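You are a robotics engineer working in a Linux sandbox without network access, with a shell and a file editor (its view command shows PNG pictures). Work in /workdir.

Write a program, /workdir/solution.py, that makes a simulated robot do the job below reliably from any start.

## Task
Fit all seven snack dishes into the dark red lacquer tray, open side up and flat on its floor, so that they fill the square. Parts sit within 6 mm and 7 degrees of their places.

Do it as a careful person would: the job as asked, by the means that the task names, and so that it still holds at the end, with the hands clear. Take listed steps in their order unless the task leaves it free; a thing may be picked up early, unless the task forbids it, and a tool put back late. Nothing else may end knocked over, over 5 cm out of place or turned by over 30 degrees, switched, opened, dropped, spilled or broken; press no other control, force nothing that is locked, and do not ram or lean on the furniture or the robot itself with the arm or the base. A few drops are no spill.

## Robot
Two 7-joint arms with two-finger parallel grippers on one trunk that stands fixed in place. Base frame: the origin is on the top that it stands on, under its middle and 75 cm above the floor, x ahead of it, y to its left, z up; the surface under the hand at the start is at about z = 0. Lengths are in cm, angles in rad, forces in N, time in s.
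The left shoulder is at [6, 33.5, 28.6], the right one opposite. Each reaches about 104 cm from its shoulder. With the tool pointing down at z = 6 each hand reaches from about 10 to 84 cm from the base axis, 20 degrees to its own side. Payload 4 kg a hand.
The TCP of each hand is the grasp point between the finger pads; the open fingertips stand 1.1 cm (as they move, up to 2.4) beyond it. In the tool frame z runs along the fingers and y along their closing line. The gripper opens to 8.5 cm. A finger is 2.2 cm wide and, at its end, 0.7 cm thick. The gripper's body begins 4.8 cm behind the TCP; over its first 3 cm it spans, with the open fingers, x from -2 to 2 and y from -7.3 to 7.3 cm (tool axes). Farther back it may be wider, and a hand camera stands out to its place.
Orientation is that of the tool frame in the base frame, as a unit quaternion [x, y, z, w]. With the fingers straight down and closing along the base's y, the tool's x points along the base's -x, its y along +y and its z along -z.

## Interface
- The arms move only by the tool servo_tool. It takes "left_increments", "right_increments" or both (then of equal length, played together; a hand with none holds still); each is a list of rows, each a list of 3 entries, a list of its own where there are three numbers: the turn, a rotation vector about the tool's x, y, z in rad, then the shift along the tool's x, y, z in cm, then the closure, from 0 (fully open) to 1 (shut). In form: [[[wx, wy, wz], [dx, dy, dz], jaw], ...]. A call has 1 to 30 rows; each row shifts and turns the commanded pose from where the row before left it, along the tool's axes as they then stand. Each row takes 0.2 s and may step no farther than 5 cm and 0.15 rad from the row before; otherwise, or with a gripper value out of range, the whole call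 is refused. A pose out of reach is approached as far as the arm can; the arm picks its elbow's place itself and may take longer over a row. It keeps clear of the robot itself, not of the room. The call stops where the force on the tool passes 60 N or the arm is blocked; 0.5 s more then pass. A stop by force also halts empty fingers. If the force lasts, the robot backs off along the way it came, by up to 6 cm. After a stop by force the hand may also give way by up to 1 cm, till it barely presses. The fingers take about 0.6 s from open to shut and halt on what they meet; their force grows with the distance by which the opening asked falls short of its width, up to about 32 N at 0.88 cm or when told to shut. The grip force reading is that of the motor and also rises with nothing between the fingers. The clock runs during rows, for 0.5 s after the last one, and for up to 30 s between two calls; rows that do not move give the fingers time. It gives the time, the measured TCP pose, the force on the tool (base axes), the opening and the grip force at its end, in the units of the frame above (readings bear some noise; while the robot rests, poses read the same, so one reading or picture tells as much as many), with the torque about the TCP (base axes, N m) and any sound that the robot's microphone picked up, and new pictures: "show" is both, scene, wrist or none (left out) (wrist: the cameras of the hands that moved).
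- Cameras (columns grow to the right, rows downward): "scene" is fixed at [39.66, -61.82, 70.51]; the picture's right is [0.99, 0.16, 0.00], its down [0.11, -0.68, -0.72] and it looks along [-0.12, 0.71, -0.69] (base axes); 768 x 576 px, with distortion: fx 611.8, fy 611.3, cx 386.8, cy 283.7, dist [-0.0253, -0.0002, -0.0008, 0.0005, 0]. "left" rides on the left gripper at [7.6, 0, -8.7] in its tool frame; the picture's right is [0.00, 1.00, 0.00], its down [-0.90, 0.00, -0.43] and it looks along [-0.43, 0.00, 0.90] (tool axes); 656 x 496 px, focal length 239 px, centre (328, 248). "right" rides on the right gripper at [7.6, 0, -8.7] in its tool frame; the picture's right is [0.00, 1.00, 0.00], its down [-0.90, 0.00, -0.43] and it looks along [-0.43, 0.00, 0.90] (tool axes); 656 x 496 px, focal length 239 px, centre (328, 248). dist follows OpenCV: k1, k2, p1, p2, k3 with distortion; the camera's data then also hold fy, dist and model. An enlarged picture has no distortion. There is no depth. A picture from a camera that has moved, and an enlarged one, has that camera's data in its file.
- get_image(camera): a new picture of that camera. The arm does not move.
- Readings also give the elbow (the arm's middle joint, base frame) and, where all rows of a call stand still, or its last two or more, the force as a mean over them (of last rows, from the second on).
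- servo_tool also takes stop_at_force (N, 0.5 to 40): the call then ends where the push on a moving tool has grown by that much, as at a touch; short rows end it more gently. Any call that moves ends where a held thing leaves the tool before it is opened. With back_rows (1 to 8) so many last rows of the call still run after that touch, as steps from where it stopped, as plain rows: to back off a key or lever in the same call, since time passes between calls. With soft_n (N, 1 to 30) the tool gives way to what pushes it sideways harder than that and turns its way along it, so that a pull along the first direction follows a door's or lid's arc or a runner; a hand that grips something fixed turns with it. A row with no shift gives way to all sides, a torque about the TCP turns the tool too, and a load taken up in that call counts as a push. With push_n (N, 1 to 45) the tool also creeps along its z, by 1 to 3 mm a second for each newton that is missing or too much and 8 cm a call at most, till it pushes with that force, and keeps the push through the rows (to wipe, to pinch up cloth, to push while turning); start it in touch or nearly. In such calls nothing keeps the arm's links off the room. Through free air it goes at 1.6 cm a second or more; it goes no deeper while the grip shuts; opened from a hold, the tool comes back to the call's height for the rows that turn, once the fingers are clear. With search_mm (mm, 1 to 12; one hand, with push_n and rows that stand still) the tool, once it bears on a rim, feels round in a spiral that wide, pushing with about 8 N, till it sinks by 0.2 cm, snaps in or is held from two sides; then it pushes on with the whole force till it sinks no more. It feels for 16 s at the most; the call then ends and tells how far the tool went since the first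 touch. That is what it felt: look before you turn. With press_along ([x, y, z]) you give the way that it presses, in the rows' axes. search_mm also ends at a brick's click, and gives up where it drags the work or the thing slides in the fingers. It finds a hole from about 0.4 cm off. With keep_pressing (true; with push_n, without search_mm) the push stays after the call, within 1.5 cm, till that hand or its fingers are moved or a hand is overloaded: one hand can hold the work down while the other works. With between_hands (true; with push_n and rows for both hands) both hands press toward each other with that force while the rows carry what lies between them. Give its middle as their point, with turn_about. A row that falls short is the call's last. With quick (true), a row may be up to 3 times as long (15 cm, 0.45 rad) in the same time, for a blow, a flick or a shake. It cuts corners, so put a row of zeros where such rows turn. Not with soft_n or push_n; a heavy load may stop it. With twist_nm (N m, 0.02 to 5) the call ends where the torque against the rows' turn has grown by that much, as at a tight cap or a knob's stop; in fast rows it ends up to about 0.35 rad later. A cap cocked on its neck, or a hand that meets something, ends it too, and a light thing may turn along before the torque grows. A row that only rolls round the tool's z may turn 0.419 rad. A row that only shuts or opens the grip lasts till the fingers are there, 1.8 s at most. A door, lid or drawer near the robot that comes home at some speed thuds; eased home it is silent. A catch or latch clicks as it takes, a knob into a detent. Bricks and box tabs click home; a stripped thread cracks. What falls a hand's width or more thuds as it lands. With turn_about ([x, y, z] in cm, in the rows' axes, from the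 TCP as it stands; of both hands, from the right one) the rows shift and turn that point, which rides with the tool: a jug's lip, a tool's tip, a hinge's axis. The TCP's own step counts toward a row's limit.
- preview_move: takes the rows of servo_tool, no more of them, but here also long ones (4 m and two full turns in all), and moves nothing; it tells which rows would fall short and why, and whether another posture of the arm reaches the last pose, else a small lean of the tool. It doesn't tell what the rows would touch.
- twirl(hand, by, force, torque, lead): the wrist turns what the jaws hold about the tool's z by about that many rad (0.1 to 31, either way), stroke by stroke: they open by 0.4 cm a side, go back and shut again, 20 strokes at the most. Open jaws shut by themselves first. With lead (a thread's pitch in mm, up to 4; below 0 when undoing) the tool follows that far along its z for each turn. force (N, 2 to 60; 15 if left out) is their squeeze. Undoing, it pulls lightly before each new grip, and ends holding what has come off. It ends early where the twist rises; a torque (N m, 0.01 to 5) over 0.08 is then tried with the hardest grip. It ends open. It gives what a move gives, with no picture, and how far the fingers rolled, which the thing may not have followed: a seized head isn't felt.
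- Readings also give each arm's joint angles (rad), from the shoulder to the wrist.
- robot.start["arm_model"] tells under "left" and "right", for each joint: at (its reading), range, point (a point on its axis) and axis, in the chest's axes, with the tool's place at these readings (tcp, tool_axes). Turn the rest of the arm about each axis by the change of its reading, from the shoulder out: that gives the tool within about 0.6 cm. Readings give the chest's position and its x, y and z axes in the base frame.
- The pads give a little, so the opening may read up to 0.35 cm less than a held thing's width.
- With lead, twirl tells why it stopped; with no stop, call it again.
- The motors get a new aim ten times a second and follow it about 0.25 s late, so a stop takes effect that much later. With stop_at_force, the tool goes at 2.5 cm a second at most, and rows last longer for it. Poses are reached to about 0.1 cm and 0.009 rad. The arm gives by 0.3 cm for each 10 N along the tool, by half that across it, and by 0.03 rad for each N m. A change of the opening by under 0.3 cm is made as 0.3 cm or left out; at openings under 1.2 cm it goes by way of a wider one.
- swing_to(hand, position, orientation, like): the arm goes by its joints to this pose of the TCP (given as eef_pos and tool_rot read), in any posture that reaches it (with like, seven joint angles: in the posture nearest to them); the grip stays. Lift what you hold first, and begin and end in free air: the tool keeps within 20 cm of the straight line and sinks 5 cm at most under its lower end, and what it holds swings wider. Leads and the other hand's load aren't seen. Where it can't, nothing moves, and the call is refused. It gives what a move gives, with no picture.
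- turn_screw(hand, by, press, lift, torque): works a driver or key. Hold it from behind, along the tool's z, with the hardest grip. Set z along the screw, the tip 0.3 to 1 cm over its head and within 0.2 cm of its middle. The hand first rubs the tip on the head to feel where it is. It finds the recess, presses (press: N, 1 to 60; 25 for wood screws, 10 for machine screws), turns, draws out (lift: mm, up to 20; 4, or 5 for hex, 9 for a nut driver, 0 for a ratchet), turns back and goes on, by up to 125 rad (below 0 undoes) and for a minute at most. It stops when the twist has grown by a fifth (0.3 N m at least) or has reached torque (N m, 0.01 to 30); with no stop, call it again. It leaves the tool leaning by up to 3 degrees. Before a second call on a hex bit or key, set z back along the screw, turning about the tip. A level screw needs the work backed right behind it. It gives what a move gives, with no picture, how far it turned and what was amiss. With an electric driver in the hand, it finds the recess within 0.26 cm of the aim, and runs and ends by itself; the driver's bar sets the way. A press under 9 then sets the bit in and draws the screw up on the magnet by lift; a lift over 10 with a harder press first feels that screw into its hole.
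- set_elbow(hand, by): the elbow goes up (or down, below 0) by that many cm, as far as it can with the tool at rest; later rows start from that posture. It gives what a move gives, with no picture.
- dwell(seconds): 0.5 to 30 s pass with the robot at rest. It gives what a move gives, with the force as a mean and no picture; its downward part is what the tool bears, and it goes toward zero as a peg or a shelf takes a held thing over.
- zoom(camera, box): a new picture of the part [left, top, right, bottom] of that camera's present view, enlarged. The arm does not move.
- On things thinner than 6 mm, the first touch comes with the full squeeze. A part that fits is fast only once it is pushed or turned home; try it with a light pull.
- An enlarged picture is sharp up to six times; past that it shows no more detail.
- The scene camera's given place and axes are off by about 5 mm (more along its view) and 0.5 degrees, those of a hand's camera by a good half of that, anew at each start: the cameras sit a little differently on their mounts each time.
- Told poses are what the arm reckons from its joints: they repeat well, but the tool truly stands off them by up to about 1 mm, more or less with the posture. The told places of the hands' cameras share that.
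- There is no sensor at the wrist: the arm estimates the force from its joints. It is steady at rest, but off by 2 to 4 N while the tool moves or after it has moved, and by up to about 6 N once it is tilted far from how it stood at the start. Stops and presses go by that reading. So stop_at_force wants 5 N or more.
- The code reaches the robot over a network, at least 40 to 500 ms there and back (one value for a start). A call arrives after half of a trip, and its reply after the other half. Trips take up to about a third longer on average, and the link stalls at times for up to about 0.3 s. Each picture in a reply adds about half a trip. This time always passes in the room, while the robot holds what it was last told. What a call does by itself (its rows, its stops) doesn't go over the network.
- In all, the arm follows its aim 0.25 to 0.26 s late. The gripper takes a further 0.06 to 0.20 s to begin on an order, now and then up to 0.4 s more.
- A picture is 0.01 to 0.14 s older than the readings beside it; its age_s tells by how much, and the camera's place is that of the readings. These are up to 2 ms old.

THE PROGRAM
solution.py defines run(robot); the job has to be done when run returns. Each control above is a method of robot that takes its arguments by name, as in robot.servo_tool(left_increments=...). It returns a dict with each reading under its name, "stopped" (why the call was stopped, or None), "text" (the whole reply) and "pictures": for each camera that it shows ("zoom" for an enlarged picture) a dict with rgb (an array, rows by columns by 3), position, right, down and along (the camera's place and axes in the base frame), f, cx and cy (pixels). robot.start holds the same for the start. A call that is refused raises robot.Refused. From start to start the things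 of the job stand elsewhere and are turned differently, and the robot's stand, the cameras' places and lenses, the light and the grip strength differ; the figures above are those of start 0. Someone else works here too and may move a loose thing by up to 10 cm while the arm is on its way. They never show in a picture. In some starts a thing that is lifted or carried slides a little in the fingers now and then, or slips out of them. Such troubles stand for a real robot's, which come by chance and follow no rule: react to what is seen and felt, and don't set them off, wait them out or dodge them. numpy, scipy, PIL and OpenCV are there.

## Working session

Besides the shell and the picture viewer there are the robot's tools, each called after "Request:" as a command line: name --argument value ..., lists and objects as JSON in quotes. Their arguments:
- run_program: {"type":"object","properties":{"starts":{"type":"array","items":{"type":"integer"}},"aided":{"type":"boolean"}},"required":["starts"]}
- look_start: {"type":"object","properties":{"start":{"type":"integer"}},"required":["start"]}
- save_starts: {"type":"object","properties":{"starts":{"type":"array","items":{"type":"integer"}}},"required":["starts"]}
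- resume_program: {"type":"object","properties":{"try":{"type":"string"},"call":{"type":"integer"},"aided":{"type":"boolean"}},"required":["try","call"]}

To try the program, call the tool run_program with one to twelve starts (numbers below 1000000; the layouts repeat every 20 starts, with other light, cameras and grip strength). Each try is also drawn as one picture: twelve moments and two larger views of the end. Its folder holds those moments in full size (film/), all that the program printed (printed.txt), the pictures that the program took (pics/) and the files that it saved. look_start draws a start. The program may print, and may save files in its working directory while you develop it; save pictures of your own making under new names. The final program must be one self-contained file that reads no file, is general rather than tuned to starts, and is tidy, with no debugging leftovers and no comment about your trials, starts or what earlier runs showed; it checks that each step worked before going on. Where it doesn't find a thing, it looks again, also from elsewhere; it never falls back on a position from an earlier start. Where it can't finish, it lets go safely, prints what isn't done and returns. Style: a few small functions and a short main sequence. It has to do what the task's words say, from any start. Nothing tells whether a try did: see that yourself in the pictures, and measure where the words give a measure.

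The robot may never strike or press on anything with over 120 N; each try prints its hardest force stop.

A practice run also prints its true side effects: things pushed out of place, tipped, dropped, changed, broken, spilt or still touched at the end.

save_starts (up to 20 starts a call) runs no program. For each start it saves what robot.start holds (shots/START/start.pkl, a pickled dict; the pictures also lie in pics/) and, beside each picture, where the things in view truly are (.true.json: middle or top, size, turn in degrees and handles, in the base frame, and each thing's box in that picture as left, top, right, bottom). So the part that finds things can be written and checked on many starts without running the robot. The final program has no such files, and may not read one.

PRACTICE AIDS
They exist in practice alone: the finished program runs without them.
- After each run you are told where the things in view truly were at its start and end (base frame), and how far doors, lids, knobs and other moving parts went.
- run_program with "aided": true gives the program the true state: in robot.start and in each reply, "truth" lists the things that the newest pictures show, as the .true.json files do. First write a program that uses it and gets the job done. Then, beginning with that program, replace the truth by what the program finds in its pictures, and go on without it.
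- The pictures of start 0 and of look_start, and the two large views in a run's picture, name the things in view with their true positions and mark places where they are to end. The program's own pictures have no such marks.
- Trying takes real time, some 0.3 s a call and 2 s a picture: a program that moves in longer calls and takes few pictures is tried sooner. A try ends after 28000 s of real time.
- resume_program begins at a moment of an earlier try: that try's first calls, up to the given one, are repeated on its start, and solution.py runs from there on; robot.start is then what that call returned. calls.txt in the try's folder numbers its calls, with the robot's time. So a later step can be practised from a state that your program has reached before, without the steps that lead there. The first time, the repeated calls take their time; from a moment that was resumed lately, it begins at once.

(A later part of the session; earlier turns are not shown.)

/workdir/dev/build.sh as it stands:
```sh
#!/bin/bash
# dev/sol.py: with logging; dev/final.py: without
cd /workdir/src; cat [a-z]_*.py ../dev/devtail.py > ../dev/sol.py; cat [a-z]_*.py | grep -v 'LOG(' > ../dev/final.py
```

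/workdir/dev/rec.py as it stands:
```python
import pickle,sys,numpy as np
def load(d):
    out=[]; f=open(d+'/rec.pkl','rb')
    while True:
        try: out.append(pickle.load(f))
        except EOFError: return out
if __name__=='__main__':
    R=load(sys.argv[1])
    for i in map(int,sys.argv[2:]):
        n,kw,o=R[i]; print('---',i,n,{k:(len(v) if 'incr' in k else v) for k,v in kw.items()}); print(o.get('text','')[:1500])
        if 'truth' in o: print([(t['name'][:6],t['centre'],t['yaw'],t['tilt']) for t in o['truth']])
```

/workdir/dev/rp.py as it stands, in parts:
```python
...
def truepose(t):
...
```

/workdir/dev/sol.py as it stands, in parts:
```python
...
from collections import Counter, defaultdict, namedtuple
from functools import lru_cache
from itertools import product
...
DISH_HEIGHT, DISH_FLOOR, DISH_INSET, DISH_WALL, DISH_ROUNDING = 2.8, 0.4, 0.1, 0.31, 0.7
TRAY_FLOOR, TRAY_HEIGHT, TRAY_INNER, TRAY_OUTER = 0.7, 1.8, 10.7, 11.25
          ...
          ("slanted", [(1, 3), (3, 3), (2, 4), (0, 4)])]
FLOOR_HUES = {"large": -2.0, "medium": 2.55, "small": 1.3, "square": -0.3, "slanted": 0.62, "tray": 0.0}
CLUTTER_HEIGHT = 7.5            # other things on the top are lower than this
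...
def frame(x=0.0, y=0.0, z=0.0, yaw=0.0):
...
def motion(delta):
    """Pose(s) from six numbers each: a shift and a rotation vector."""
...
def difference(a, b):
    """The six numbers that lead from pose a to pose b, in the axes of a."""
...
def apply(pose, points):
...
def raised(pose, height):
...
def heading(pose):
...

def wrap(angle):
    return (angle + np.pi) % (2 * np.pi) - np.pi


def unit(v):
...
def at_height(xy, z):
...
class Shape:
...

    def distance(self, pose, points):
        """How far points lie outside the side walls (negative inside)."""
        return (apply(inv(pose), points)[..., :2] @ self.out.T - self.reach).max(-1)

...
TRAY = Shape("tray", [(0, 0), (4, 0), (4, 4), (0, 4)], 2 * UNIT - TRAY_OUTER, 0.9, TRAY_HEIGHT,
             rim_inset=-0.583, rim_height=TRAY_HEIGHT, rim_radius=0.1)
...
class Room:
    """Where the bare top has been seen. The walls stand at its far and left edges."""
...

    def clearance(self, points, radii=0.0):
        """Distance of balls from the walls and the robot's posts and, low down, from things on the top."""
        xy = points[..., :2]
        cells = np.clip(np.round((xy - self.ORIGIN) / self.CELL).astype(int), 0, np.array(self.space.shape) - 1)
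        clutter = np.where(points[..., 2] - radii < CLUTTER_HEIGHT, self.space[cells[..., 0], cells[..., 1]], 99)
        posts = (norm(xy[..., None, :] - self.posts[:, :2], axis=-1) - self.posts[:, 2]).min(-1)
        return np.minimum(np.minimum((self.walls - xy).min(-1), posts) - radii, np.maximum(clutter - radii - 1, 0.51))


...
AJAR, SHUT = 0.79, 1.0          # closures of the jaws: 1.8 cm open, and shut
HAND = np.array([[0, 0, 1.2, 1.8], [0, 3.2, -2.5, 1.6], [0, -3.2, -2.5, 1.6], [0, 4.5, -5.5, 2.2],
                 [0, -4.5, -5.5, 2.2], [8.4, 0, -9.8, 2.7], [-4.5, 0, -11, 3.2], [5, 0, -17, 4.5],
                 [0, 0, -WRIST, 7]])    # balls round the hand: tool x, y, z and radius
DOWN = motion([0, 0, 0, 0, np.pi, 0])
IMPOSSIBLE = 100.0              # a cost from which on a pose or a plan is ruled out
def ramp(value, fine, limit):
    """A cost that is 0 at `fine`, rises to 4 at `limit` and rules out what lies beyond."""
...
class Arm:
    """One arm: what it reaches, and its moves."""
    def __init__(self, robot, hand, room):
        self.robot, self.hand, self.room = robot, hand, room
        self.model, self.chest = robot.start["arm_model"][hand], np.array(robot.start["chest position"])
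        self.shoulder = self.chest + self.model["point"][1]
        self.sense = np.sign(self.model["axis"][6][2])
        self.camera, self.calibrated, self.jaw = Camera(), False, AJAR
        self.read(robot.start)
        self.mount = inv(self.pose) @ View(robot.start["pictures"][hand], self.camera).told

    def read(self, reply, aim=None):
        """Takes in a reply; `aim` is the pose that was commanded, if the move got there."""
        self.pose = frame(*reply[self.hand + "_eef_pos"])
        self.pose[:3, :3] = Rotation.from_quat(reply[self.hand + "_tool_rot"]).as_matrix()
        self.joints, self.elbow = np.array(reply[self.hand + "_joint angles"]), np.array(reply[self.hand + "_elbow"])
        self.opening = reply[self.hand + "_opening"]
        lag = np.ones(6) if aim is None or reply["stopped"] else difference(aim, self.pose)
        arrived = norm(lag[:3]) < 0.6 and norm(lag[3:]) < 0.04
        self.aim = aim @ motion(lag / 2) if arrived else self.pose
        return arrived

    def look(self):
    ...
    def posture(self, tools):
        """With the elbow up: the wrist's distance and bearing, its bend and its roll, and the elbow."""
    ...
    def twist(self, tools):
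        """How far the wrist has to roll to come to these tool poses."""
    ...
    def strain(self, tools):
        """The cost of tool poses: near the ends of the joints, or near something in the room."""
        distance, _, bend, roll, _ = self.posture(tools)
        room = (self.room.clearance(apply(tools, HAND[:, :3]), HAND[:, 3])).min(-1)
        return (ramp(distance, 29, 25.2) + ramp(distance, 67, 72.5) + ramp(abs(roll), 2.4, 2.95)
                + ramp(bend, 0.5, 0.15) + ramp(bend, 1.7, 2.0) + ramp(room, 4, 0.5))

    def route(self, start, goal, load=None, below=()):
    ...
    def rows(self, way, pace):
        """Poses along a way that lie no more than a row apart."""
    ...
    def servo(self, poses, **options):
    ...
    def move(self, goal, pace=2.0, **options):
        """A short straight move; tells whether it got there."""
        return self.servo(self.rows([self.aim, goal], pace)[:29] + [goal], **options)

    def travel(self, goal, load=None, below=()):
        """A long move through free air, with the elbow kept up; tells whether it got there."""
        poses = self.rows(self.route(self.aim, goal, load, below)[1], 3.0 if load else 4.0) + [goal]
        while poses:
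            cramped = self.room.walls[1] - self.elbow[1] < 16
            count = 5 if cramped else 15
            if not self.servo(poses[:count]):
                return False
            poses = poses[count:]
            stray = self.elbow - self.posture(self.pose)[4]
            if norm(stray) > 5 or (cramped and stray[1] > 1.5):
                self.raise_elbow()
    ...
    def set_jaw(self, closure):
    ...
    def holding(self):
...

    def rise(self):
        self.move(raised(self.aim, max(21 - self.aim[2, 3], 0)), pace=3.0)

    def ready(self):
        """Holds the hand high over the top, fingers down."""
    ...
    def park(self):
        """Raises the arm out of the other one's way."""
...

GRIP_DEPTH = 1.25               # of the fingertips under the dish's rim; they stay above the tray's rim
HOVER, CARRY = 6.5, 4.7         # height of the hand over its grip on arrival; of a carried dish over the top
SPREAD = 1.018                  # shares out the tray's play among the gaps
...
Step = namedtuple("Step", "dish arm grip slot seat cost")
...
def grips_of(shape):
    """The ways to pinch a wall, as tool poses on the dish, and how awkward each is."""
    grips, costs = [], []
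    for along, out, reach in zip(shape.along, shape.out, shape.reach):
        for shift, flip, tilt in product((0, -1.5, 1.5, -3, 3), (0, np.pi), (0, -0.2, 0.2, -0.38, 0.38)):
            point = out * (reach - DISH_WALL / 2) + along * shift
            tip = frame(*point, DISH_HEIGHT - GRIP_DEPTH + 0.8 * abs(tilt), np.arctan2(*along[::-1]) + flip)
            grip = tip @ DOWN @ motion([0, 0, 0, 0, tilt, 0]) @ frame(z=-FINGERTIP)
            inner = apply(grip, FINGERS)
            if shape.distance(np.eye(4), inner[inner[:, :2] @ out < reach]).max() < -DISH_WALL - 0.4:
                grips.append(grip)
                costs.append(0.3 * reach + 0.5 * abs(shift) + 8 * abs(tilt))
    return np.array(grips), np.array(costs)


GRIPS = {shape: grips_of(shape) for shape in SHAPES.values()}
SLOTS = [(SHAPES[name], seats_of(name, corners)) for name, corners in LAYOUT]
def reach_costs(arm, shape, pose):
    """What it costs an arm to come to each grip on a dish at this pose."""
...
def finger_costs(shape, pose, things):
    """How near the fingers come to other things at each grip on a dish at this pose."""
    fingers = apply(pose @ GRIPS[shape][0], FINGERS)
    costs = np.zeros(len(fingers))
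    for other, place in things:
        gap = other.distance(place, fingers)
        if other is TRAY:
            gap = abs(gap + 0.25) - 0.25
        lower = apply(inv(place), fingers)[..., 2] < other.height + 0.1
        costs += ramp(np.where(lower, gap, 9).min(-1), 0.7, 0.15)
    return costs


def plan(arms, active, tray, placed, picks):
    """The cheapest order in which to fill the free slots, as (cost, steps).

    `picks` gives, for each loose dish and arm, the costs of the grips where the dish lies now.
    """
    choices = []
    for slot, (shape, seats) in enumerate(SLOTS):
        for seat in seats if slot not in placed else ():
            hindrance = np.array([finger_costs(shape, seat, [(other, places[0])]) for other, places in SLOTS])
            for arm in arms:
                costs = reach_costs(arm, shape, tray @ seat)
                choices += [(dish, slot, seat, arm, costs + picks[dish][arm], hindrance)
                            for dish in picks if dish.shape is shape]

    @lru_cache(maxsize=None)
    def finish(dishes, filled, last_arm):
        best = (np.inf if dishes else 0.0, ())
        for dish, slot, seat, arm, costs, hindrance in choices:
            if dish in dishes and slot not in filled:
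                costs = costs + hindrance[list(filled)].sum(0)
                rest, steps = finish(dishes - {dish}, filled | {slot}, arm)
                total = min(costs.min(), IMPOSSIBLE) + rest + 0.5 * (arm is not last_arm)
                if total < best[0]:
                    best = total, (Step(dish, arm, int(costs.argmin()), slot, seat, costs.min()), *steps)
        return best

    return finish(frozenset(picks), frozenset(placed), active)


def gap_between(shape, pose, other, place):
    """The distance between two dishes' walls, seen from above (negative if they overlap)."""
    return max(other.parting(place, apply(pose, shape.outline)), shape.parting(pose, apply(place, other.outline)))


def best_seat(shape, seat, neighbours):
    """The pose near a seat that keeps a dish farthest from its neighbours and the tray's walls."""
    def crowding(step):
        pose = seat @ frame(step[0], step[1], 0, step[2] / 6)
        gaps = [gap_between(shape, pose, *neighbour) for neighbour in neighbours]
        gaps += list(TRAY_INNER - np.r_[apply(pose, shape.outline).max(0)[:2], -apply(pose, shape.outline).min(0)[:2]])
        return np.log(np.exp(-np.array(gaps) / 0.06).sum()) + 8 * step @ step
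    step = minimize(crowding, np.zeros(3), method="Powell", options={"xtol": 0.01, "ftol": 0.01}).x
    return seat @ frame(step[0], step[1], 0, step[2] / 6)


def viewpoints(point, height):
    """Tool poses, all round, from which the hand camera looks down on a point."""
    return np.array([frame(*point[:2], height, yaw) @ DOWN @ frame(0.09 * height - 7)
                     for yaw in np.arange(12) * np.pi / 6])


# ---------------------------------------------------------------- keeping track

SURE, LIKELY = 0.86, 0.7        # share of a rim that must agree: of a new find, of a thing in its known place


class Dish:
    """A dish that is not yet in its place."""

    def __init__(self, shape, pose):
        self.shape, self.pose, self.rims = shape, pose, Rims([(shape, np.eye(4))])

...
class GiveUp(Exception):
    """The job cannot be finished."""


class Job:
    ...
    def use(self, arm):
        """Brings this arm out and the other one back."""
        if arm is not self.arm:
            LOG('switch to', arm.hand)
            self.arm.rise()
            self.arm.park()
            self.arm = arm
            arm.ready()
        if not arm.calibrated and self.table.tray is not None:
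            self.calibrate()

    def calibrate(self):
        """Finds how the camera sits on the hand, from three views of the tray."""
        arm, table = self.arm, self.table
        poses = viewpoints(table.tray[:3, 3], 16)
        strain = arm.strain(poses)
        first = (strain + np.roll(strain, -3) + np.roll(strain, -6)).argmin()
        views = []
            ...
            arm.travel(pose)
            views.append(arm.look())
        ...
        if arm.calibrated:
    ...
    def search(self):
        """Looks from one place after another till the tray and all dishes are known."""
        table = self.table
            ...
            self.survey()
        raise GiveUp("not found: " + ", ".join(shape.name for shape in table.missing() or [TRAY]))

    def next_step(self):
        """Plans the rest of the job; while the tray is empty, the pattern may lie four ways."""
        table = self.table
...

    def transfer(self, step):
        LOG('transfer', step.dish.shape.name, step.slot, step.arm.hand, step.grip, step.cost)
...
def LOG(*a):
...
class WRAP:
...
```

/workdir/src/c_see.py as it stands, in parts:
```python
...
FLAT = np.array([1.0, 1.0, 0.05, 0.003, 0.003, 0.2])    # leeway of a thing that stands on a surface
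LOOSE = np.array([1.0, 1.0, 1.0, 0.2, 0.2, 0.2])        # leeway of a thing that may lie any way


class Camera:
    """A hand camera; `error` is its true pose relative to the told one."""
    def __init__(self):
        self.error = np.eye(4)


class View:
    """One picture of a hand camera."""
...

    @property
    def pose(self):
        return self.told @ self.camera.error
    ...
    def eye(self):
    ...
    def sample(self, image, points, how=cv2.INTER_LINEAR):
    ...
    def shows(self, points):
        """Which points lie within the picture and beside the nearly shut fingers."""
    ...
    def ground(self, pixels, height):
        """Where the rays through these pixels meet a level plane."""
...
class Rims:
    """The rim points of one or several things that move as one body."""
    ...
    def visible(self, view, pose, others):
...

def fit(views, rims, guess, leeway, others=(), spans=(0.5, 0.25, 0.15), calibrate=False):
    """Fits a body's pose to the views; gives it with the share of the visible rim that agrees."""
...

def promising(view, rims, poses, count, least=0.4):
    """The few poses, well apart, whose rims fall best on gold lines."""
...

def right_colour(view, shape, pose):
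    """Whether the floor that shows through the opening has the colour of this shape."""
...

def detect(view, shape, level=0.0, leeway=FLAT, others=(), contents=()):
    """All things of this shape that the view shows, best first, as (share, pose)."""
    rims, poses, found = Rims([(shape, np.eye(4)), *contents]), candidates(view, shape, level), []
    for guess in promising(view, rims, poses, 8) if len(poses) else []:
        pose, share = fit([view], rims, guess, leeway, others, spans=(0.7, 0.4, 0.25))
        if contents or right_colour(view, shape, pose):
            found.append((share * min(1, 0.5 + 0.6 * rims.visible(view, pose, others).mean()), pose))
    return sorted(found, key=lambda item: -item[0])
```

```bash
cd /workdir/src; python3 - <<'E'
p='b_geom.py'; s=open(p).read()
s=s.replace('''def wrap(angle):''','''def levelled(pose, height):
    return frame(*pose[:2, 3], height, heading(pose))


def wrap(angle):''')
s=s.replace('''    def distance(self, pose, points):''','''    def heights(self, pose):
        """The heights of points round the underside."""
        return apply(pose, self.outline)[:, 2]

    def offset(self, a, b):
        """How far the corners at one pose lie, at most, from those at another."""
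        corners = at_height(self.cell, 0)
        return norm(apply(a, corners)[:, None] - apply(b, corners), axis=-1).min(1).max()

    def distance(self, pose, points):''')
open(p,'w').write(s)

p='c_see.py'; s=open(p).read()
s=s.replace('''LOOSE = np.array([1.0, 1.0, 1.0, 0.2, 0.2, 0.2])        # leeway of a thing that may lie any way
''','''ROUGH = np.array([1.0, 1.0, 0.5, 0.01, 0.01, 0.2])      # the same, seen by a camera that is not yet calibrated
LOOSE = np.array([1.0, 1.0, 1.0, 0.2, 0.2, 0.2])        # leeway of a thing that may lie any way
''')
s=s.replace('''        self.error = np.eye(4)
''','''        self.error, self.calibrated = np.eye(4), False
''')
a=s.index("def promising("); b=s.index("def right_colour(")
s=s[:a]+'''def promising(views, rims, poses, count):
    """The few poses, well apart, whose rims fall best on gold lines."""
    scores, marks = np.zeros(len(poses)), rims.points[::2]
    for view, start in product(views, range(0, len(poses), 5000)):
        points = apply(poses[start:start + 5000], marks)
        scores[start:start + 5000] += np.where(view.shows(points), view.sample(view.ridge, points), 0.3).mean(1)
    chosen, points = [], apply(poses, marks[::5])
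    while len(chosen) < count and scores.max(initial=0) > 0.4 * len(views):
        best = scores.argmax()
        chosen.append(poses[best])
        scores[norm(points - points[best], axis=2).max(1) < 0.6] = 0
    return chosen


def gold_edges(view):
    """The straight edges of gold lines in a picture, as pairs of pixels."""
    edges = cv2.createLineSegmentDetector().detect(np.clip(view.gold * 170 + 40, 0, 255).astype(np.uint8))[0]
    for pixels in [] if edges is None else edges.reshape(-1, 2, 2):
        line = view.ground(np.linspace(*pixels, 8), DISH_HEIGHT)
        if (1.8 < norm(line[0] - line[-1]) < 25 and unit(view.eye - line[-1])[2] > 0.5
                and view.sample(view.ridge, line[None]).mean() > 0.3):
            yield pixels


def laid_along(shape, a, b, rolls=(0,)):
    """Poses that lay one side of a shape's rim along the edge from a to b, rolled about it by these angles."""
    run = unit(b - a)
    edge = frame(*(a + b) / 2, np.arctan2(run[1], run[0])) @ motion([0, 0, 0, 0, -np.arcsin(run[2]), 0])
    poses = []
    for (start, end), along in zip(shape.sides, shape.along):
        side = inv(frame(*(start + end) / 2, shape.rim[0, 2], np.arctan2(along[1], along[0])))
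        play = (norm(end - start) - norm(b - a)) / 2 + 1.2
        steps = [[shift, -shape.rim_radius, 0, roll, 0, 0] for shift in np.arange(-play, play, 0.3) for roll in rolls]
        poses += list(edge @ motion(steps) @ side) if steps else []
    return poses


'''+s[b:]
a=s.index("def detect(")
s=s[:a]+'''def detect(view, shape, level=0.0, leeway=FLAT, others=(), contents=()):
    """The things of this shape that the view shows standing at this height, best first, as (share, pose)."""
    rims, found = Rims([(shape, np.eye(4)), *contents]), []
    poses = [pose for pixels in view.edges for pose in laid_along(shape, *view.ground(pixels[::-1], level + shape.rim[0, 2]))]
    for guess in promising([view], rims, np.reshape(poses, (-1, 4, 4)), 8):
        pose, share = fit([view], rims, guess, leeway, others, spans=(0.7, 0.4, 0.25))
        if shape is TRAY or right_colour(view, shape, pose):
            found.append((share * min(1, 0.5 + 0.6 * rims.visible(view, pose, others).mean()), pose))
    return sorted(found, key=lambda item: -item[0])


def detect_fallen(views, shape, near, others):
    """The best fit, as (share, pose), of a dish that may lie tilted or on other things near a point."""
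    rims, poses, levels = Rims([(shape, np.eye(4))]), [], np.arange(2.4, 7.3, 0.6)
    for view in views:
        known = np.vstack([view.pixels(apply(pose, other.rim)) for other, pose in others] + [np.zeros((1, 2))])
        for pixels in view.edges:
            line = np.linspace(*pixels, 5)
            if (norm(view.ground(line, DISH_HEIGHT) - near, axis=1).min() > 14
                    or norm(line[:, None] - known, axis=2).min(1).max() < 5):
                continue
            for first, last in product(levels, levels):
                a, b = view.ground(pixels[1:], first)[0], view.ground(pixels[:1], last)[0]
                if abs(first - last) < 0.65 * norm(b - a):
                    poses += laid_along(shape, a, b, np.linspace(-0.7, 0.7, 9))
    poses = np.reshape(poses, (-1, 4, 4))
    lowest = apply(poses, shape.outline[::6])[..., 2].min(1)
    poses = poses[(lowest > -0.7) & (lowest < TRAY_FLOOR + DISH_HEIGHT + 0.7)]
    fits = [fit(views, rims, guess, LOOSE, others, spans=(0.7, 0.5, 0.3, 0.2)) for guess in promising(views, rims, poses, 25)]
    fits = [(share, pose) for pose, share in fits if any(right_colour(view, shape, pose) for view in views)]
    return max(fits, key=lambda item: item[0], default=(0, None))
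'''
s=s.replace('''    @property
    def pose(self):''','''    @cached_property
    def edges(self):
        return list(gold_edges(self))

    @property
    def pose(self):''')
open(p,'w').write(s)

p='a_head.py'; s=open(p).read()
s=s.replace("from functools import lru_cache","from functools import cached_property, lru_cache").replace(', "tray": 0.0}','}')
open(p,'w').write(s)

p='d_room.py'; s=open(p).read()
s=s.replace('''    def clearance(self, points, radii=0.0):
        """Distance of balls from the walls and the robot's posts and, low down, from things on the top."""
        xy = points[..., :2]
        cells = np.clip(np.round((xy - self.ORIGIN) / self.CELL).astype(int), 0, np.array(self.space.shape) - 1)
        clutter = np.where(points[..., 2] - radii < CLUTTER_HEIGHT, self.space[cells[..., 0], cells[..., 1]], 99)
''','''    def cells(self, points):
        cells = np.round((points[..., :2] - self.ORIGIN) / self.CELL).astype(int)
        return tuple(np.moveaxis(np.clip(cells, 0, np.array(self.seen.shape) - 1), -1, 0))

    def bare(self, points):
        return (self.wood > 0.3 * self.seen)[self.cells(points)]

    def clearance(self, points, radii=0.0):
        """Distance of balls from the walls and the robot's posts and, low down, from things on the top."""
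        xy = points[..., :2]
        clutter = np.where(points[..., 2] - radii < CLUTTER_HEIGHT, self.space[self.cells(points)], 99)
''')
open(p,'w').write(s)

p='e_arm.py'; s=open(p).read()
s=s.replace("self.camera, self.calibrated, self.jaw = Camera(), False, AJAR","self.camera, self.jaw = Camera(), AJAR")
s=s.replace("self.aim = aim @ motion(lag / 2) if arrived else self.pose","self.aim = aim @ motion(lag / 12) if arrived else self.pose")
s=s.replace('''        return self.servo(self.rows([self.aim, goal], pace)[:29] + [goal], **options)
''','''        return self.servo(self.rows([self.aim, goal], pace)[:29] + [goal], **options)

    def feel(self, goal, force):
        """A slow straight move that ends at a touch; tells whether it got there."""
        start = self.aim
        if self.move(goal, pace=0.35, stop_at_force=force):
            return True
        way = difference(start, goal)
        reached = start @ motion(way * (difference(start, self.pose)[:3] @ way[:3]) / (way[:3] @ way[:3]))
        if norm((reached - self.pose)[:3, 3]) < 0.2:
            self.aim = reached
        return False
''')
s=s.replace('''        room = (self.room.clearance(apply(tools, HAND[:, :3]), HAND[:, 3])).min(-1)
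        return (ramp(distance, 29, 25.2) + ramp(distance, 67, 72.5) + ramp(abs(roll), 2.4, 2.95)
                + ramp(bend, 0.5, 0.15) + ramp(bend, 1.7, 2.0) + ramp(room, 4, 0.5))
''','''        balls = apply(tools, HAND[:, :3])
        room, height = self.room.clearance(balls, HAND[:, 3]).min(-1), (balls[..., 1:, 2] - HAND[1:, 3]).min(-1)
        return (ramp(distance, 29, 25.2) + ramp(distance, 67, 72.5) + ramp(abs(roll), 2.4, 2.95)
                + ramp(bend, 0.5, 0.15) + ramp(bend, 1.7, 2.0) + ramp(room, 4, 0.5) + ramp(height, 3.8, 2))
''')
s=s.replace('''    def rise(self):
        self.move(raised(self.aim, max(21 - self.aim[2, 3], 0)), pace=3.0)
''','''    def rise(self, height):
        if self.aim[2, 3] < height:
            self.move(raised(self.aim, height - self.aim[2, 3]))
''')
open(p,'w').write(s)

p='f_plan.py'; s=open(p).read()
s=s.replace('''GRIP_DEPTH = 1.25               # of the fingertips under the dish's rim; they stay above the tray's rim
''','''GRIP_DEPTHS = 1.9, 1.4          # of the fingertips under the dish's rim; the second stays above the tray's rim
''')
s=s.replace('''        for shift, flip, tilt in product((0, -1.5, 1.5, -3, 3), (0, np.pi), (0, -0.2, 0.2, -0.38, 0.38)):
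''','''        for depth, shift, flip, tilt in product(GRIP_DEPTHS, (0, -1.5, 1.5, -3, 3), (0, np.pi), (0, -0.2, 0.2, -0.38, 0.38)):
''').replace("DISH_HEIGHT - GRIP_DEPTH + 0.8","DISH_HEIGHT - depth + 0.8").replace("costs.append(0.3 * reach + 0.5 * abs(shift) + 8 * abs(tilt))","costs.append(0.3 * reach + 0.5 * abs(shift) + 8 * abs(tilt) + 0.8 * (GRIP_DEPTHS[0] - depth))")
s=s.replace('''    costs = np.zeros(len(fingers))
''','''    costs = ramp(fingers[..., 2].min(-1), 0.6, 0.2)
''')
a=s.index("def plan("); b=s.index("def gap_between")
s=s[:a]+'''@lru_cache(maxsize=None)
def hindrance(slot, index):
    """For a seat, the finger costs of its grips: a row for each other dish in the tray, and one for the tray."""
    shape, seats = SLOTS[slot]
    things = [(other, places[0]) for other, places in SLOTS] + [(TRAY, np.eye(4))]
    return np.array([finger_costs(shape, seats[index], [thing]) for thing in things])


def plan(arms, active, tray, placed, picks, urgent=frozenset()):
    """The cheapest order in which to fill the free slots, the urgent dishes first, as (cost, steps).

    `picks` gives, for each loose dish and arm, the costs of the grips where the dish lies now.
    """
    choices = []
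    for slot, (shape, seats) in enumerate(SLOTS):
        dishes = [dish for dish in picks if dish.shape is shape and slot not in placed]
        for (index, seat), arm in product(enumerate(seats), arms if dishes else ()):
            costs = reach_costs(arm, shape, tray @ seat)
            choices += [(dish, slot, index, arm, costs + picks[dish][arm]) for dish in dishes]

    @lru_cache(maxsize=None)
    def finish(dishes, filled, last_arm):
        best = (np.inf if dishes else 0.0, ())
        for dish, slot, index, arm, costs in choices:
            if dish in (dishes & urgent or dishes) and slot not in filled:
                costs = costs + hindrance(slot, index)[[*filled, -1]].sum(0)
                rest, steps = finish(dishes - {dish}, filled | {slot}, arm)
                total = min(costs.min(), IMPOSSIBLE) + rest + 0.5 * (arm is not last_arm)
                if total < best[0]:
                    best = total, (Step(dish, arm, costs.argmin(), slot, SLOTS[slot][1][index], costs.min()), *steps)
        return best

    return finish(frozenset(picks), frozenset(placed), active)


'''+s[b:]
s=s.replace('''    return np.array([frame(*point[:2], height, yaw) @ DOWN @ frame(0.09 * height - 7)
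                     for yaw in np.arange(12) * np.pi / 6])''','''    return np.array([frame(*point[:2], height, yaw) @ DOWN @ frame(0.09 * height - 7)
                     for yaw in np.arange(12) * np.pi / 6])


def vantages(arm, point, height, count):
    """A few tool poses, a quarter turn apart, that are easy to take and look down on or near a point."""
    offsets = np.array(list(product((0, -4, 4, -8, 8), repeat=2)))
    poses = np.array([viewpoints(point[:2] + offset, height) for offset in offsets])
    costs = arm.strain(poses) + 0.05 * (offsets ** 2).sum(1, keepdims=True)
    poses, costs = poses[costs.argmin(0), np.arange(12)], costs.min(0)
    runs = (np.arange(12)[:, None] + 3 * np.arange(count)) % 12
    run = runs[(costs[runs].sum(1) + 0.3 * arm.twist(poses)[runs].min(1)).argmin()]
    run = run[np.argsort(arm.posture(poses[run])[3])]
    return poses[run if arm.twist(poses[run[0]]) < arm.twist(poses[run[-1]]) else run[::-1]]''')
open(p,'w').write(s)
E
cat > g_table.py <<'E'


# ---------------------------------------------------------------- keeping track

SURE, LIKELY = 0.86, 0.7        # share of a rim that must agree: of a new find, of a thing in its known place
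FINE = (0.25, 0.15, 0.15)       # search spans that do not reach a neighbour's rim


class Dish:
    """A dish that is not in its place."""

    def __init__(self, shape, pose):
        self.shape, self.pose = shape, pose


def in_place(slot, pose):
    """Whether a dish at this pose in the tray lies flat on its floor, well within what is allowed."""
    shape, seats = SLOTS[slot]
    errors = [difference(frame(*seat[:2, 3] / SPREAD, TRAY_FLOOR, heading(seat)), pose) for seat in seats]
    return (any(norm(error[:2]) < 0.47 and abs(error[5]) < 0.08 for error in errors)
            and abs(shape.heights(pose) - TRAY_FLOOR).max() < 0.5)


class Table:
    """What is known of the tray and the dishes. `placed` holds, by slot, poses in the tray."""

    def __init__(self):
        self.tray, self.loose, self.placed, self.lost = None, [], {}, []
        self.cells = at_height(np.mgrid[-12:90:3, -54:84:3].reshape(2, -1).T, DISH_HEIGHT)
        self.unsearched = np.ones(len(self.cells))

    def contents(self, tray=np.eye(4), but=None):
        return [(SLOTS[slot][0], tray @ pose) for slot, pose in self.placed.items() if slot != but]

    def dishes(self, but=None):
        """Shape and pose of all known dishes but one, which is given as a loose dish or as a slot."""
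        return [(dish.shape, dish.pose) for dish in self.loose if dish is not but] + self.contents(self.tray, but)

    def things(self, but=None):
        return self.dishes(but) + ([] if self.tray is None else [(TRAY, self.tray)])

    def missing(self):
        return list((Counter(shape for shape, _ in SLOTS) - Counter(shape for shape, _ in self.dishes())).elements())

    def in_the_way(self, dish):
        """Whether a loose dish lies in the tray or on something."""
        return dish.shape.heights(dish.pose).max() > 0.45

    def interest(self):
        """How much it is worth to look at each cell."""
        middle = (35, 0) if self.tray is None else self.tray[:2, 3]
        return self.unsearched * np.exp(-(norm(self.cells[:, :2] - middle - (8, 8), axis=1) / 36) ** 4)

    def lose(self, shape, pose):
        """Notes where a thing was last seen, so that the search looks there first."""
        LOG('lose', shape.name, pose[:3, 3])
        self.unsearched += 5 * np.exp(-(norm(self.cells - pose[:3, 3], axis=1) / 10) ** 2)
        self.lost.append((shape, pose))

    def take_out(self, slot):
        """Counts a placed dish as loose again."""
        LOG('take out', slot, self.placed[slot][:3, 3])
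        self.loose.append(Dish(SLOTS[slot][0], self.tray @ self.placed.pop(slot)))

    def add(self, shape, pose):
        """Takes in a find, unless it is a dish that is known already."""
        if shape not in self.missing() or any(
                other is shape and shape.offset(pose, place) < 2.5 for other, place in self.dishes()):
            return
        LOG('  found', shape.name, pose[:3, 3], heading(pose), pose[2, 2])
        for slot in set(range(len(SLOTS))) - set(self.placed):
            if SLOTS[slot][0] is shape and self.tray is not None and in_place(slot, inv(self.tray) @ pose):
                self.placed[slot] = levelled(inv(self.tray) @ pose, TRAY_FLOOR)
                return
        self.loose.append(Dish(shape, pose))

    def track_tray(self, view, held=()):
        """Fits the tray with all that sits in it, seeking it anew if need be; tells whether it is seen."""
        rims, others = Rims([(TRAY, np.eye(4)), *self.contents()]), [(d.shape, d.pose) for d in self.loose] + list(held)
        leeway = FLAT if view.camera.calibrated else ROUGH
        if self.tray is not None:
            pose, share = fit([view], rims, self.tray, leeway, others)
            LOG('  tray', share, difference(self.tray, pose))
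            if share > LIKELY:
                self.tray = levelled(pose, 0)
                return True
        found = detect(view, TRAY, 0, leeway, others, self.contents())
        LOG('  tray detect', [round(s, 2) for s, _ in found[:2]])
        if not found or found[0][0] < LIKELY:
            return False
        turns = [levelled(found[0][1], 0) @ frame(yaw=turn * np.pi / 2) for turn in range(4)]
        self.tray = turns[0] if self.tray is None else max(turns, key=lambda pose: pose[:3, 0] @ self.tray[:3, 0])
        return True

    def refit(self, view, shape, pose, but, spans=(0.5, 0.25, 0.15)):
        """A dish's pose in this view, and whether it is there: True, False, or None if the view cannot tell."""
        rims, others = Rims([(shape, np.eye(4))]), self.dishes(but)
        shown = rims.visible(view, pose, others).mean()
        if shown < 0.3 or unit(view.eye - pose[:3, 3])[2] < 0.75:
            return pose, None
        fitted, share = fit([view], rims, pose, FLAT, others, spans)
        LOG('  track', shape.name, shown, share, difference(pose, fitted))
        return (fitted, True) if share > LIKELY else (pose, False if shown > 0.6 else None)

    def track_loose(self, view, dish):
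        """Refits a loose dish, or drops it from the list if it has gone; tells whether it is seen."""
        dish.pose, there = self.refit(view, dish.shape, dish.pose, dish)
        if there is False:
            self.loose.remove(dish)
            self.lose(dish.shape, dish.pose)
        return there

    def track_placed(self, view, slot):
        shape = SLOTS[slot][0]
        pose, there = self.refit(view, shape, self.tray @ self.placed[slot], slot, FINE)
        self.placed[slot] = levelled(inv(self.tray) @ pose, TRAY_FLOOR)
        if there is False:
            del self.placed[slot]
            self.lose(shape, pose)
        elif not in_place(slot, self.placed[slot]):
            self.take_out(slot)

    def update(self, view):
        """Takes in all that a view with an empty hand shows; tells whether the tray is seen."""
        self.unsearched[view.shows(self.cells) & (unit(view.eye - self.cells)[:, 2] > 0.8)] *= 0.2
        tray_seen = self.track_tray(view)
        if not view.camera.calibrated:
            return tray_seen
        for dish in list(self.loose):
            self.track_loose(view, dish)
        for slot in list(self.placed) if tray_seen else ():
            self.track_placed(view, slot)
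        for shape, level in product(dict.fromkeys(self.missing()), (0, TRAY_FLOOR) if tray_seen else (0,)):
            for share, pose in detect(view, shape, level) if shape in self.missing() else ():
                if share > SURE and (TRAY.distance(self.tray, pose[None, :3, 3])[0] < 0) == (level > 0):
                    self.add(shape, levelled(pose, level))
        return tray_seen
E
cat > h_job.py <<'E'


# ---------------------------------------------------------------- the job

FIRM = np.array([0.04, 0.06, 0.04, 0.05, 0.008, 0.01])  # leeway of a pinched dish in the tool's axes: it only sags
SLID = np.array([0.3, 0.06, 0.4, 0.05, 0.1, 0.01])      # the same after it has slid
ROUNDS = 30


class GiveUp(Exception):
    """The job cannot be finished."""


class Job:
    """The robot at work. One arm is out at a time; `load` is the shape in its hand with its pose there."""

    def __init__(self, robot):
        self.room, self.table = Room(), Table()
        self.arms = [Arm(robot, hand, self.room) for hand in ("right", "left")]
        self.room.posts = np.array([(0, 0, 5.5)] + [(*arm.shoulder[:2], 4.8) for arm in self.arms])
        self.arm, self.load, self.penalties = self.arms[0], None, defaultdict(float)
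        for arm in self.arms:
            view = View(robot.start["pictures"][arm.hand], arm.camera)
            self.room.add(view)
            self.table.track_tray(view)
            arm.set_jaw(AJAR)
        self.arms[1].park()
        self.arm.ready()

    def use(self, arm):
        """Brings this arm out and the other one back."""
        if arm is not self.arm:
            LOG('switch to', arm.hand)
            self.arm.rise(21)
            self.arm.park()
            self.arm = arm
            arm.ready()

    # ---- looking

    def survey(self):
        view = self.arm.look()
        self.table.update(view)
        self.room.add(view, self.table.things())
        return view

    def look_round(self, point, count=2):
        """Pictures of a place from above, a quarter turn apart."""
        views = []
        for pose in vantages(self.arm, point, 16, count):
            self.arm.travel(pose)
            views.append(self.arm.look())
        return views

    def calibrate(self):
        """Finds how the camera sits on the hand, from three views of the tray."""
        camera, table = self.arm.camera, self.table
        views = self.look_round(table.tray[:3, 3], 3)
        table.track_tray(views[-1])
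        pose, share = fit(views, Rims([(TRAY, np.eye(4)), *table.contents()]), table.tray, FLAT,
                          spans=(0.9, 0.5, 0.3, 0.15), calibrate=True)
        LOG('calibrate', self.arm.hand, share, pose[:3, 3], difference(np.eye(4), camera.error))
        camera.calibrated = share > SURE
        if not camera.calibrated:
            camera.error = np.eye(4)
            table.lose(TRAY, table.tray)
            self.look_further()
            return
        for view in views:
            table.update(view)
            self.room.add(view, table.things())

    def look_further(self):
        """Looks from where the most is to be gained."""
        poses = np.vstack([viewpoints(point, 24)[::2] for point in product(range(5, 75, 10), range(-35, 75, 10))])
        cells = apply(inv(poses), self.table.cells)
        covered = (abs(cells[..., 0] - 5) < 10) & (abs(cells[..., 1]) < 19)
        gain = covered @ (self.table.interest() * (self.table.cells[:, :2] < self.room.walls).all(1))
        scores = np.array([gain / gain.max() - 0.1 * arm.strain(poses) - 0.02 * arm.twist(poses)
                           - 0.4 * (arm is not self.arm) for arm in self.arms])
        arm, best = np.unravel_index(scores.argmax(), scores.shape)
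        LOG('search', [s.name for s in self.table.missing()], arm, poses[best][:3, 3], heading(poses[best]))
        self.use(self.arms[arm])
        self.arm.travel(poses[best])
        self.survey()

    def look_for_lost(self, shape, pose):
        """Looks closely where a dish was last seen; it may have fallen and lie tilted."""
        table = self.table
        views = self.look_round(pose[:3, 3])
        for view in views:
            table.update(view)
        if shape in table.missing():
            share, found = detect_fallen(views, shape, pose[:3, 3], table.things())
            LOG('fallen', shape.name, share, found)
            if share > LIKELY:
                table.add(shape, found)

    def search(self):
        """Looks from one place after another till the tray and all dishes are known."""
        table = self.table
        for _ in range(25):
            if table.tray is None:
                self.look_further()
            elif not self.arm.camera.calibrated:
                self.calibrate()
            elif table.lost:
                shape, pose = table.lost.pop(0)
                if shape in table.missing():
                    self.look_for_lost(shape, pose)
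            elif table.missing():
                self.look_further()
            else:
                return
        raise GiveUp("not found: " + ", ".join(shape.name for shape in table.missing() or [TRAY]))

    def inspect(self):
        """Checks from two sides that all dishes lie flat and in their places."""
        table = self.table
        views = self.look_round(table.tray[:3, 3])
        if not all([table.update(view) for view in views]):
            table.lose(TRAY, table.tray)
            self.look_further()
            return False
        for slot in list(table.placed):
            shape = SLOTS[slot][0]
            pose, share = fit(views, Rims([(shape, np.eye(4))]), table.tray @ table.placed[slot],
                              LOOSE / 4, table.dishes(slot), FINE)
            LOG('inspect', slot, share, difference(table.tray @ table.placed[slot], pose))
            if share < LIKELY or not in_place(slot, inv(table.tray) @ pose):
                del table.placed[slot]
                table.lose(shape, pose)
        return len(table.placed) == len(SLOTS)

    # ---- deciding

    def pick_costs(self, dish):
        shape, others = dish.shape, self.table.things(but=dish)
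        common = GRIPS[shape][1] + finger_costs(shape, dish.pose, others)
        return {arm: common + reach_costs(arm, shape, dish.pose) + self.penalties[arm, shape] for arm in self.arms}

    def next_step(self):
        """Plans the rest of the job; while the tray is empty, the pattern may lie four ways."""
        table = self.table
        picks = {dish: self.pick_costs(dish) for dish in table.loose}
        urgent = frozenset(filter(table.in_the_way, table.loose))
        trays = [table.tray @ frame(yaw=turn * np.pi / 2) for turn in range(1 if table.placed else 4)]
        plans = [plan(self.arms, self.arm, tray, table.placed, picks, urgent) for tray in trays]
        best = np.argmin([cost for cost, _ in plans])
        table.tray, step = trays[best], plans[best][1][0]
        LOG('plan', [round(c, 1) for c, _ in plans], [(s.dish.shape.name, s.slot, s.arm.hand[0], round(s.cost, 1)) for s in plans[best][1]])
        if step.cost < IMPOSSIBLE and all(gap_between(step.dish.shape, table.tray @ step.seat, other.shape, other.pose) > 0.1
                                          for other in urgent - {step.dish}):
            return step
        arm, costs = min(picks[step.dish].items(), key=lambda item: item[1].min())
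        if costs.min() >= IMPOSSIBLE:
            raise GiveUp(f"the {step.dish.shape.name} dish cannot be reached")
        return step._replace(arm=arm, grip=costs.argmin(), seat=None)

    def free_spot(self):
        """A pose on the bare top for the held dish, from where it can well be taken to the tray."""
        (shape, held), arm, table = self.load, self.arm, self.table
        spots = np.array([frame(x, y, 0, turn * np.pi / 4) for x in range(6, 80, 3) for y in range(-42, 70, 3) for turn in range(8)])
        outlines = apply(spots, shape.outline[::3])
        gaps = np.min([other.distance(pose, outlines).min(1) for other, pose in table.things()], axis=0)
        costs = (arm.strain(spots @ inv(held)) + ramp(gaps, 4, 1.5) + ramp(self.room.clearance(outlines).min(1), 5, 1.5)
                 + ramp(self.room.bare(outlines).mean(1), 0.95, 0.6) + 0.03 * norm(spots[:, :3, 3] - arm.pose[:3, 3], axis=1))
        order = np.argsort(costs)
        order = [i for i in order[:max((costs < IMPOSSIBLE).sum(), 1)][:400:8]
                 if all(gap_between(shape, spots[i], *thing) > 1 for thing in table.things())] or order[:1]
        dishes = [Dish(shape, spots[i]) for i in order]
        later = [plan(self.arms, arm, table.tray, table.placed, {dish: self.pick_costs(dish)})[0] for dish in dishes]
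        return dishes[np.argmin(costs[order] + later)].pose

    # ---- handling

    def see_load(self, view):
        """Refits the pinched dish in the tool's frame; tells whether it is seen there."""
        (shape, held), tool = self.load, self.arm.pose
        rims = Rims([(shape, held)])
        pose, share = fit([view], rims, tool, FIRM, spans=(0.4, 0.25, 0.15))
        LOG('  held', share, difference(tool, pose))
        if share < SURE or norm(difference(tool, pose)[::2] / FIRM[::2]) > 2.3:
            slides = motion([[x, 0, z, 0, turn, 0] for x, z, turn in product(
                np.linspace(-1.2, 1.2, 9), np.linspace(-0.3, 1.5, 7), np.linspace(-0.6, 0.6, 25))])
            guesses = [tool] + (promising([view], rims, tool @ slides, 6) if share < SURE else [])
            pose, share = max((fit([view], rims, guess, SLID) for guess in guesses),
                              key=lambda item: item[1] - 0.05 * norm(difference(tool, item[0])))
            LOG('  SLID', share, difference(tool, pose))
        if share > LIKELY:
            self.load = shape, inv(tool) @ pose @ held
        return share > LIKELY

    def load_pose(self):
        return self.arm.pose @ self.load[1]

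    def tool_for(self, pose):
        """The tool pose that brings the pinched dish to this pose."""
        return pose @ inv(self.load[1])

    def pick(self, dish, grip):
        """Pinches a dish and lifts it; tells whether it hangs well in the fingers."""
        arm, table, planned = self.arm, self.table, dish.pose
        if not arm.travel(dish.pose @ frame(z=HOVER) @ grip):
            return False
        self.survey()
        if dish not in table.loose or dish.shape.offset(dish.pose, planned) > 1.5:
            return False
        arm.move(dish.pose @ frame(z=2.7) @ grip)
        if not table.track_loose(arm.look(), dish):
            self.doubt(dish)
            return False
        arm.move(dish.pose @ frame(z=2.2) @ grip)
        if not arm.feel(dish.pose @ grip, 8):
            self.doubt(dish)
            return False
        arm.set_jaw(SHUT)
        LOG('gripped', arm.opening, difference(dish.pose @ grip, arm.pose))
        table.loose.remove(dish)
        self.load = dish.shape, inv(arm.pose) @ dish.pose
        return (arm.holding() and arm.move(raised(arm.aim, CARRY - dish.shape.heights(dish.pose).min()), pace=1.2)
                and self.see_load(arm.look()))

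    def doubt(self, dish):
        """Backs off from a dish that is not where it was taken to be."""
        self.arm.move(dish.pose @ frame(z=HOVER) @ inv(dish.pose) @ self.arm.aim)
        if dish in self.table.loose:
            self.table.loose.remove(dish)
            self.table.lose(dish.shape, dish.pose)

    def carry(self, pose):
        """Brings the pinched dish, level and low, over this pose."""
        if self.load_pose()[2, 2] < 0.995 and not self.arm.move(self.tool_for(levelled(self.load_pose(), CARRY))):
            return False
        return self.arm.travel(self.tool_for(levelled(pose, CARRY)), self.load, self.table.dishes())

    def line_up(self, seat):
        """Holds the pinched dish just over its seat, as seen in one picture with the tray."""
        arm, table = self.arm, self.table
        for _ in range(6):
            view = arm.look()
            if not self.see_load(view) or not table.track_tray(view, [(self.load[0], self.load_pose())]):
                return False
            goal = self.tool_for(table.tray @ seat @ frame(z=DISH_HEIGHT + 0.5))
            error = difference(arm.aim, goal)
            LOG('line up', error, difference(arm.aim, arm.pose))
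            if not (self.carry(table.tray @ seat) if norm(error[:3]) > 3 else arm.move(goal, pace=1.0)):
                return False
            if norm(error[:3]) < 0.2 and norm(error[3:]) < 0.02:
                return True
        return False

    def place(self, slot, seat):
        """Carries the dish to its slot and sets it down; lets go only if it stands on the tray's floor."""
        arm, table, shape = self.arm, self.table, self.load[0]
        neighbours = [(other, table.placed.get(key, seats[0])) for key, (other, seats) in enumerate(SLOTS) if key != slot]
        seat = best_seat(shape, seat, neighbours)
        LOG('seat', seat[:2, 3], min(gap_between(shape, seat, *n) for n in neighbours))
        if not self.carry(table.tray @ seat):
            return False
        for _ in range(3):
            if not self.line_up(seat):
                return False
            arm.feel(self.tool_for(table.tray @ seat @ frame(z=-0.2)), 6)
            seen = self.see_load(arm.look())
            pose = inv(table.tray) @ self.load_pose()
            LOG('down', difference(seat, pose), shape.heights(pose).max())
            if seen and shape.heights(pose).max() < TRAY_FLOOR + 0.8:
                table.placed[slot] = levelled(pose, TRAY_FLOOR)
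                self.let_go()
                return slot in table.placed
            if not arm.move(raised(arm.aim, CARRY - shape.heights(pose).min()), pace=1.0):
                return False
        return False

    def let_go(self):
        self.load = None
        self.arm.set_jaw(AJAR)
        self.arm.move(raised(self.arm.aim, HOVER), pace=1.5)
        self.survey()

    def put_aside(self):
        """Sets the dish down on the bare top if it is still in the fingers, and notes where to seek it."""
        arm, shape = self.arm, self.load[0]
        arm.set_jaw(SHUT)
        if arm.holding():
            spot = self.free_spot()
            LOG('put aside', spot[:3, 3], heading(spot))
            arm.move(raised(arm.aim, max(CARRY - shape.heights(self.load_pose()).min(), 0)), pace=1.0)
            self.carry(spot)
        if arm.holding():
            self.see_load(arm.look())
            arm.feel(self.tool_for(levelled(self.load_pose(), -0.5)), 7)
        self.table.lose(shape, self.load_pose())
        self.let_go()

    def transfer(self, step):
        """Takes one dish to its slot or, if that cannot be done in one go, to a better place on the top."""
        LOG('transfer', step.dish.shape.name, step.slot, step.arm.hand, step.grip, step.cost, step.seat is None)
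        self.use(step.arm)
        if not self.arm.camera.calibrated:
            return
        grips = GRIPS[step.dish.shape][0]
        done = self.pick(step.dish, grips[step.grip]) and step.seat is not None and self.place(step.slot, step.seat)
        if self.load:
            self.put_aside()
        if not done:
            self.penalties[step.arm, step.dish.shape] += 0.4 * (norm(grips - grips[step.grip], axis=(1, 2)) < 1)


def run(robot):
    robot = WRAP(robot)  # LOG(
    job = Job(robot)
    try:
        for _ in range(ROUNDS):
            job.search()
            if job.table.loose:
                job.transfer(job.next_step())
            elif job.inspect():
                print("Done: all seven dishes sit in the tray.")
                break
        else:
            raise GiveUp("too many attempts failed")
    except GiveUp as reason:
        print(f"Not done: {len(job.table.placed)} of {len(SLOTS)} dishes sit in the tray; {reason}.")
    job.arm.rise(21)
E
cd ../dev; ./build.sh;  python3 -c "
import sol; sol.LOG=lambda *a:None
exec(open('t3.py').read())" | cut -c1-330; cp sol.py ../solution.py
```

```text
0 time/view 0.46 n 34 err [0.09 0.28 0.52]
  worst true [('0', 'small', 'cal', '0.64'), ('0.73', 'small', 'survey', '0.63'), ('0.81', 'slanted', 'survey', '0.7'), ('0.83', 'small', 'survey', '0.86'), ('0.85', 'square', 'cal', '0.79'), ('0.87', 'square', 'cal', '0.77')]
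  best false [('0.82', 'large', 'cal', '[40.0, 15.0]'), ('0.81', 'large', 'survey', '[41.0, 15.0]'), ('0.79', 'small', 'low', '[57.0, -14.0]'), ('0.78', 'medium', 'survey', '[47.0, -8.0]'), ('0.78', 'medium', 'survey', '[47.0, -8.0]')]
1 time/view 0.42 n 36 err [0.08 0.2  0.53]
  worst true [('0.83', 'small', 'survey', '0.99'), ('0.85', 'small', 'survey', '0.75'), ('0.88', 'small', 'cal', '0.73'), ('0.88', 'small', 'cal', '0.74'), ('0.9', 'medium', 'cal', '0.72'), ('0.9', 'square', 'cal', '0.71')]
  best false [('0.81', 'medium', 'low', '[55.0, -0.0]'), ('0.8', 'medium', 'hover', '[55.0, -1.0]'), ('0.79', 'small', 'low', '[22.0, -24.0]'), ('0.79', 'medium', 'low', '[54.0, -1.0]'), ('0.78', 'square', 'low', '[39.0, -11.0]')]
5 time/view 0.44 n 38 err [0.06 0.13 0.26]
  worst true [('0', 'small', 'cal', '0.6'), ('0', 'small', 'survey', '0.79'), ('0.85', 'slanted', 'survey', '0.8'), ('0.9', 'small', 'cal', '0.76'), ('0.95', 'slanted', 'cal', '0.65'), ('0.96', 'square', 'hover', '0.81')]
  best false [('0.79', 'small', 'low', '[12.0, -9.0]'), ('0.78', 'medium', 'hover', '[56.0, -3.0]'), ('0.75', 'square', 'survey', '[39.0, -11.0]'), ('0.75', 'square', 'survey', '[39.0, -11.0]'), ('0.74', 'medium', 'survey', '[57.0, -2.0]')]
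8 time/view 0.4 n 43 err [0.07 0.2  0.54]
  worst true [('0.52', 'slanted', 'survey', '0.7'), ('0.66', 'small', 'low', '0.64'), ('0.71', 'small', 'hover', '0.77'), ('0.8', 'medium', 'survey', '0.81'), ('0.82', 'small', 'cal', '0.68'), ('0.85', 'square', 'cal', '0.76')]
  best false [('0.76', 'square', 'hover', '[38.0, -8.0]'), ('0.76', 'square', 'hover', '[38.0, -8.0]'), ('0.76', 'square', 'hover', '[38.0, -8.0]'), ('0.76', 'square', 'hover', '[38.0, -8.0]'), ('0.76', 'small', 'low', '[47.0, -19.0]')]
13 time/view 0.39 n 29 err [0.05 0.19 0.46]
  worst true [('0.88', 'small', 'cal', '0.66'), ('0.91', 'tray', 'survey', '0.83'), ('0.94', 'small', 'cal', '0.62'), ('0.95', 'large', 'cal', '0.74'), ('0.95', 'small', 'hover', '0.94'), ('0.97', 'small', 'cal', '0.66')]
  best false [('0.83', 'medium', 'cal', '[61.0, 6.0]'), ('0.83', 'medium', 'cal', '[61.0, 6.0]'), ('0.83', 'large', 'survey', '[45.0, 38.0]'), ('0.83', 'large', 'survey', '[45.0, 38.0]'), ('0.82', 'large', 'cal', '[23.0, 28.0]')]
29 time/view 0.39 n 31 err [0.08 0.27 0.39]
  worst true [('0', 'medium', 'survey', '0.55'), ('0.71', 'square', 'hover', '0.75'), ('0.88', 'small', 'cal', '0.67'), ('0.93', 'slanted', 'survey', '0.79'), ('0.96', 'slanted', 'survey', '0.64'), ('0.97', 'medium', 'hover', '0.8')]
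  best false [('0.82', 'large', 'survey', '[23.0, 25.0]'), ('0.82', 'large', 'survey', '[23.0, 25.0]'), ('0.81', 'large', 'cal', '[23.0, 24.0]'), ('0.81', 'large', 'cal', '[23.0, 24.0]'), ('0.8', 'large', 'low', '[50.0, 28.0]')]
```

```bash
cd /workdir; ls runs/007_start1; cat > dev/sm.py <<'E'
"""summary of runs: python3 sm.py 008"""
from rp import *
import sys
def judge(T):
    T=[t for t in T if 'dish' in t['name'] or 'tray' in t['name']]
    P=[(truepose(t),t) for t in T]; tray=[p for (s,p),t in P if s is TRAY][0]; best=None
    for q in range(4):
        tr=tray@frame(yaw=q*np.pi/2); rows=[]
        for (s,p),t in P:
            if s is TRAY: continue
            es=[difference(tr@frame(*seat[:2,3]/SPREAD,.7,heading(seat)),p) for sh,seats in SLOTS if sh is s for seat in seats]
            e=min(es,key=lambda e:norm(e[:3])+abs(e[5])); rows.append((norm(e[:2]),abs(np.degrees(e[5])),abs(e[2]),t.get('tilt',0)))
        m=np.max(rows,0)
        if best is None or m[0]<best[0]: best=m
    return best,len(P)-1
if __name__=='__main__':
  for d in sorted(glob.glob(f'/workdir/runs/{sys.argv[1]}*')):
    R=load(d); L=open(d+'/log.txt').read().splitlines()
    out=open(d+'/printed.txt').read().strip()[-200:]
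    T=[o['truth'] for n,k,o in R if 'truth' in o]
    s=''
    if T:
        m,n=judge(T[-1]); s=f'n={n} maxerr {m[0]:.2f}cm {m[1]:.1f}deg z{m[2]:.1f} tilt{m[3]}'
    print('==',os.path.basename(d),len(R),'calls',L[-1].split()[0],s,out)
    for l in L:
        if re.search(r'\d (lose|take out|put aside|fallen|REFUSED|SOUND)|SLID|STOPPED(?!.*as much as was asked)',l): print('    ',l[:170])
        m=re.search(r' down \[(.*?)\] (\S+)',l)
        if m and float(m[2])>1.2: print('    ',l[:170])
E
```

```text
calls.txt
film
film.png
log.txt
pics
printed.txt
rec.pkl
solution.py
```

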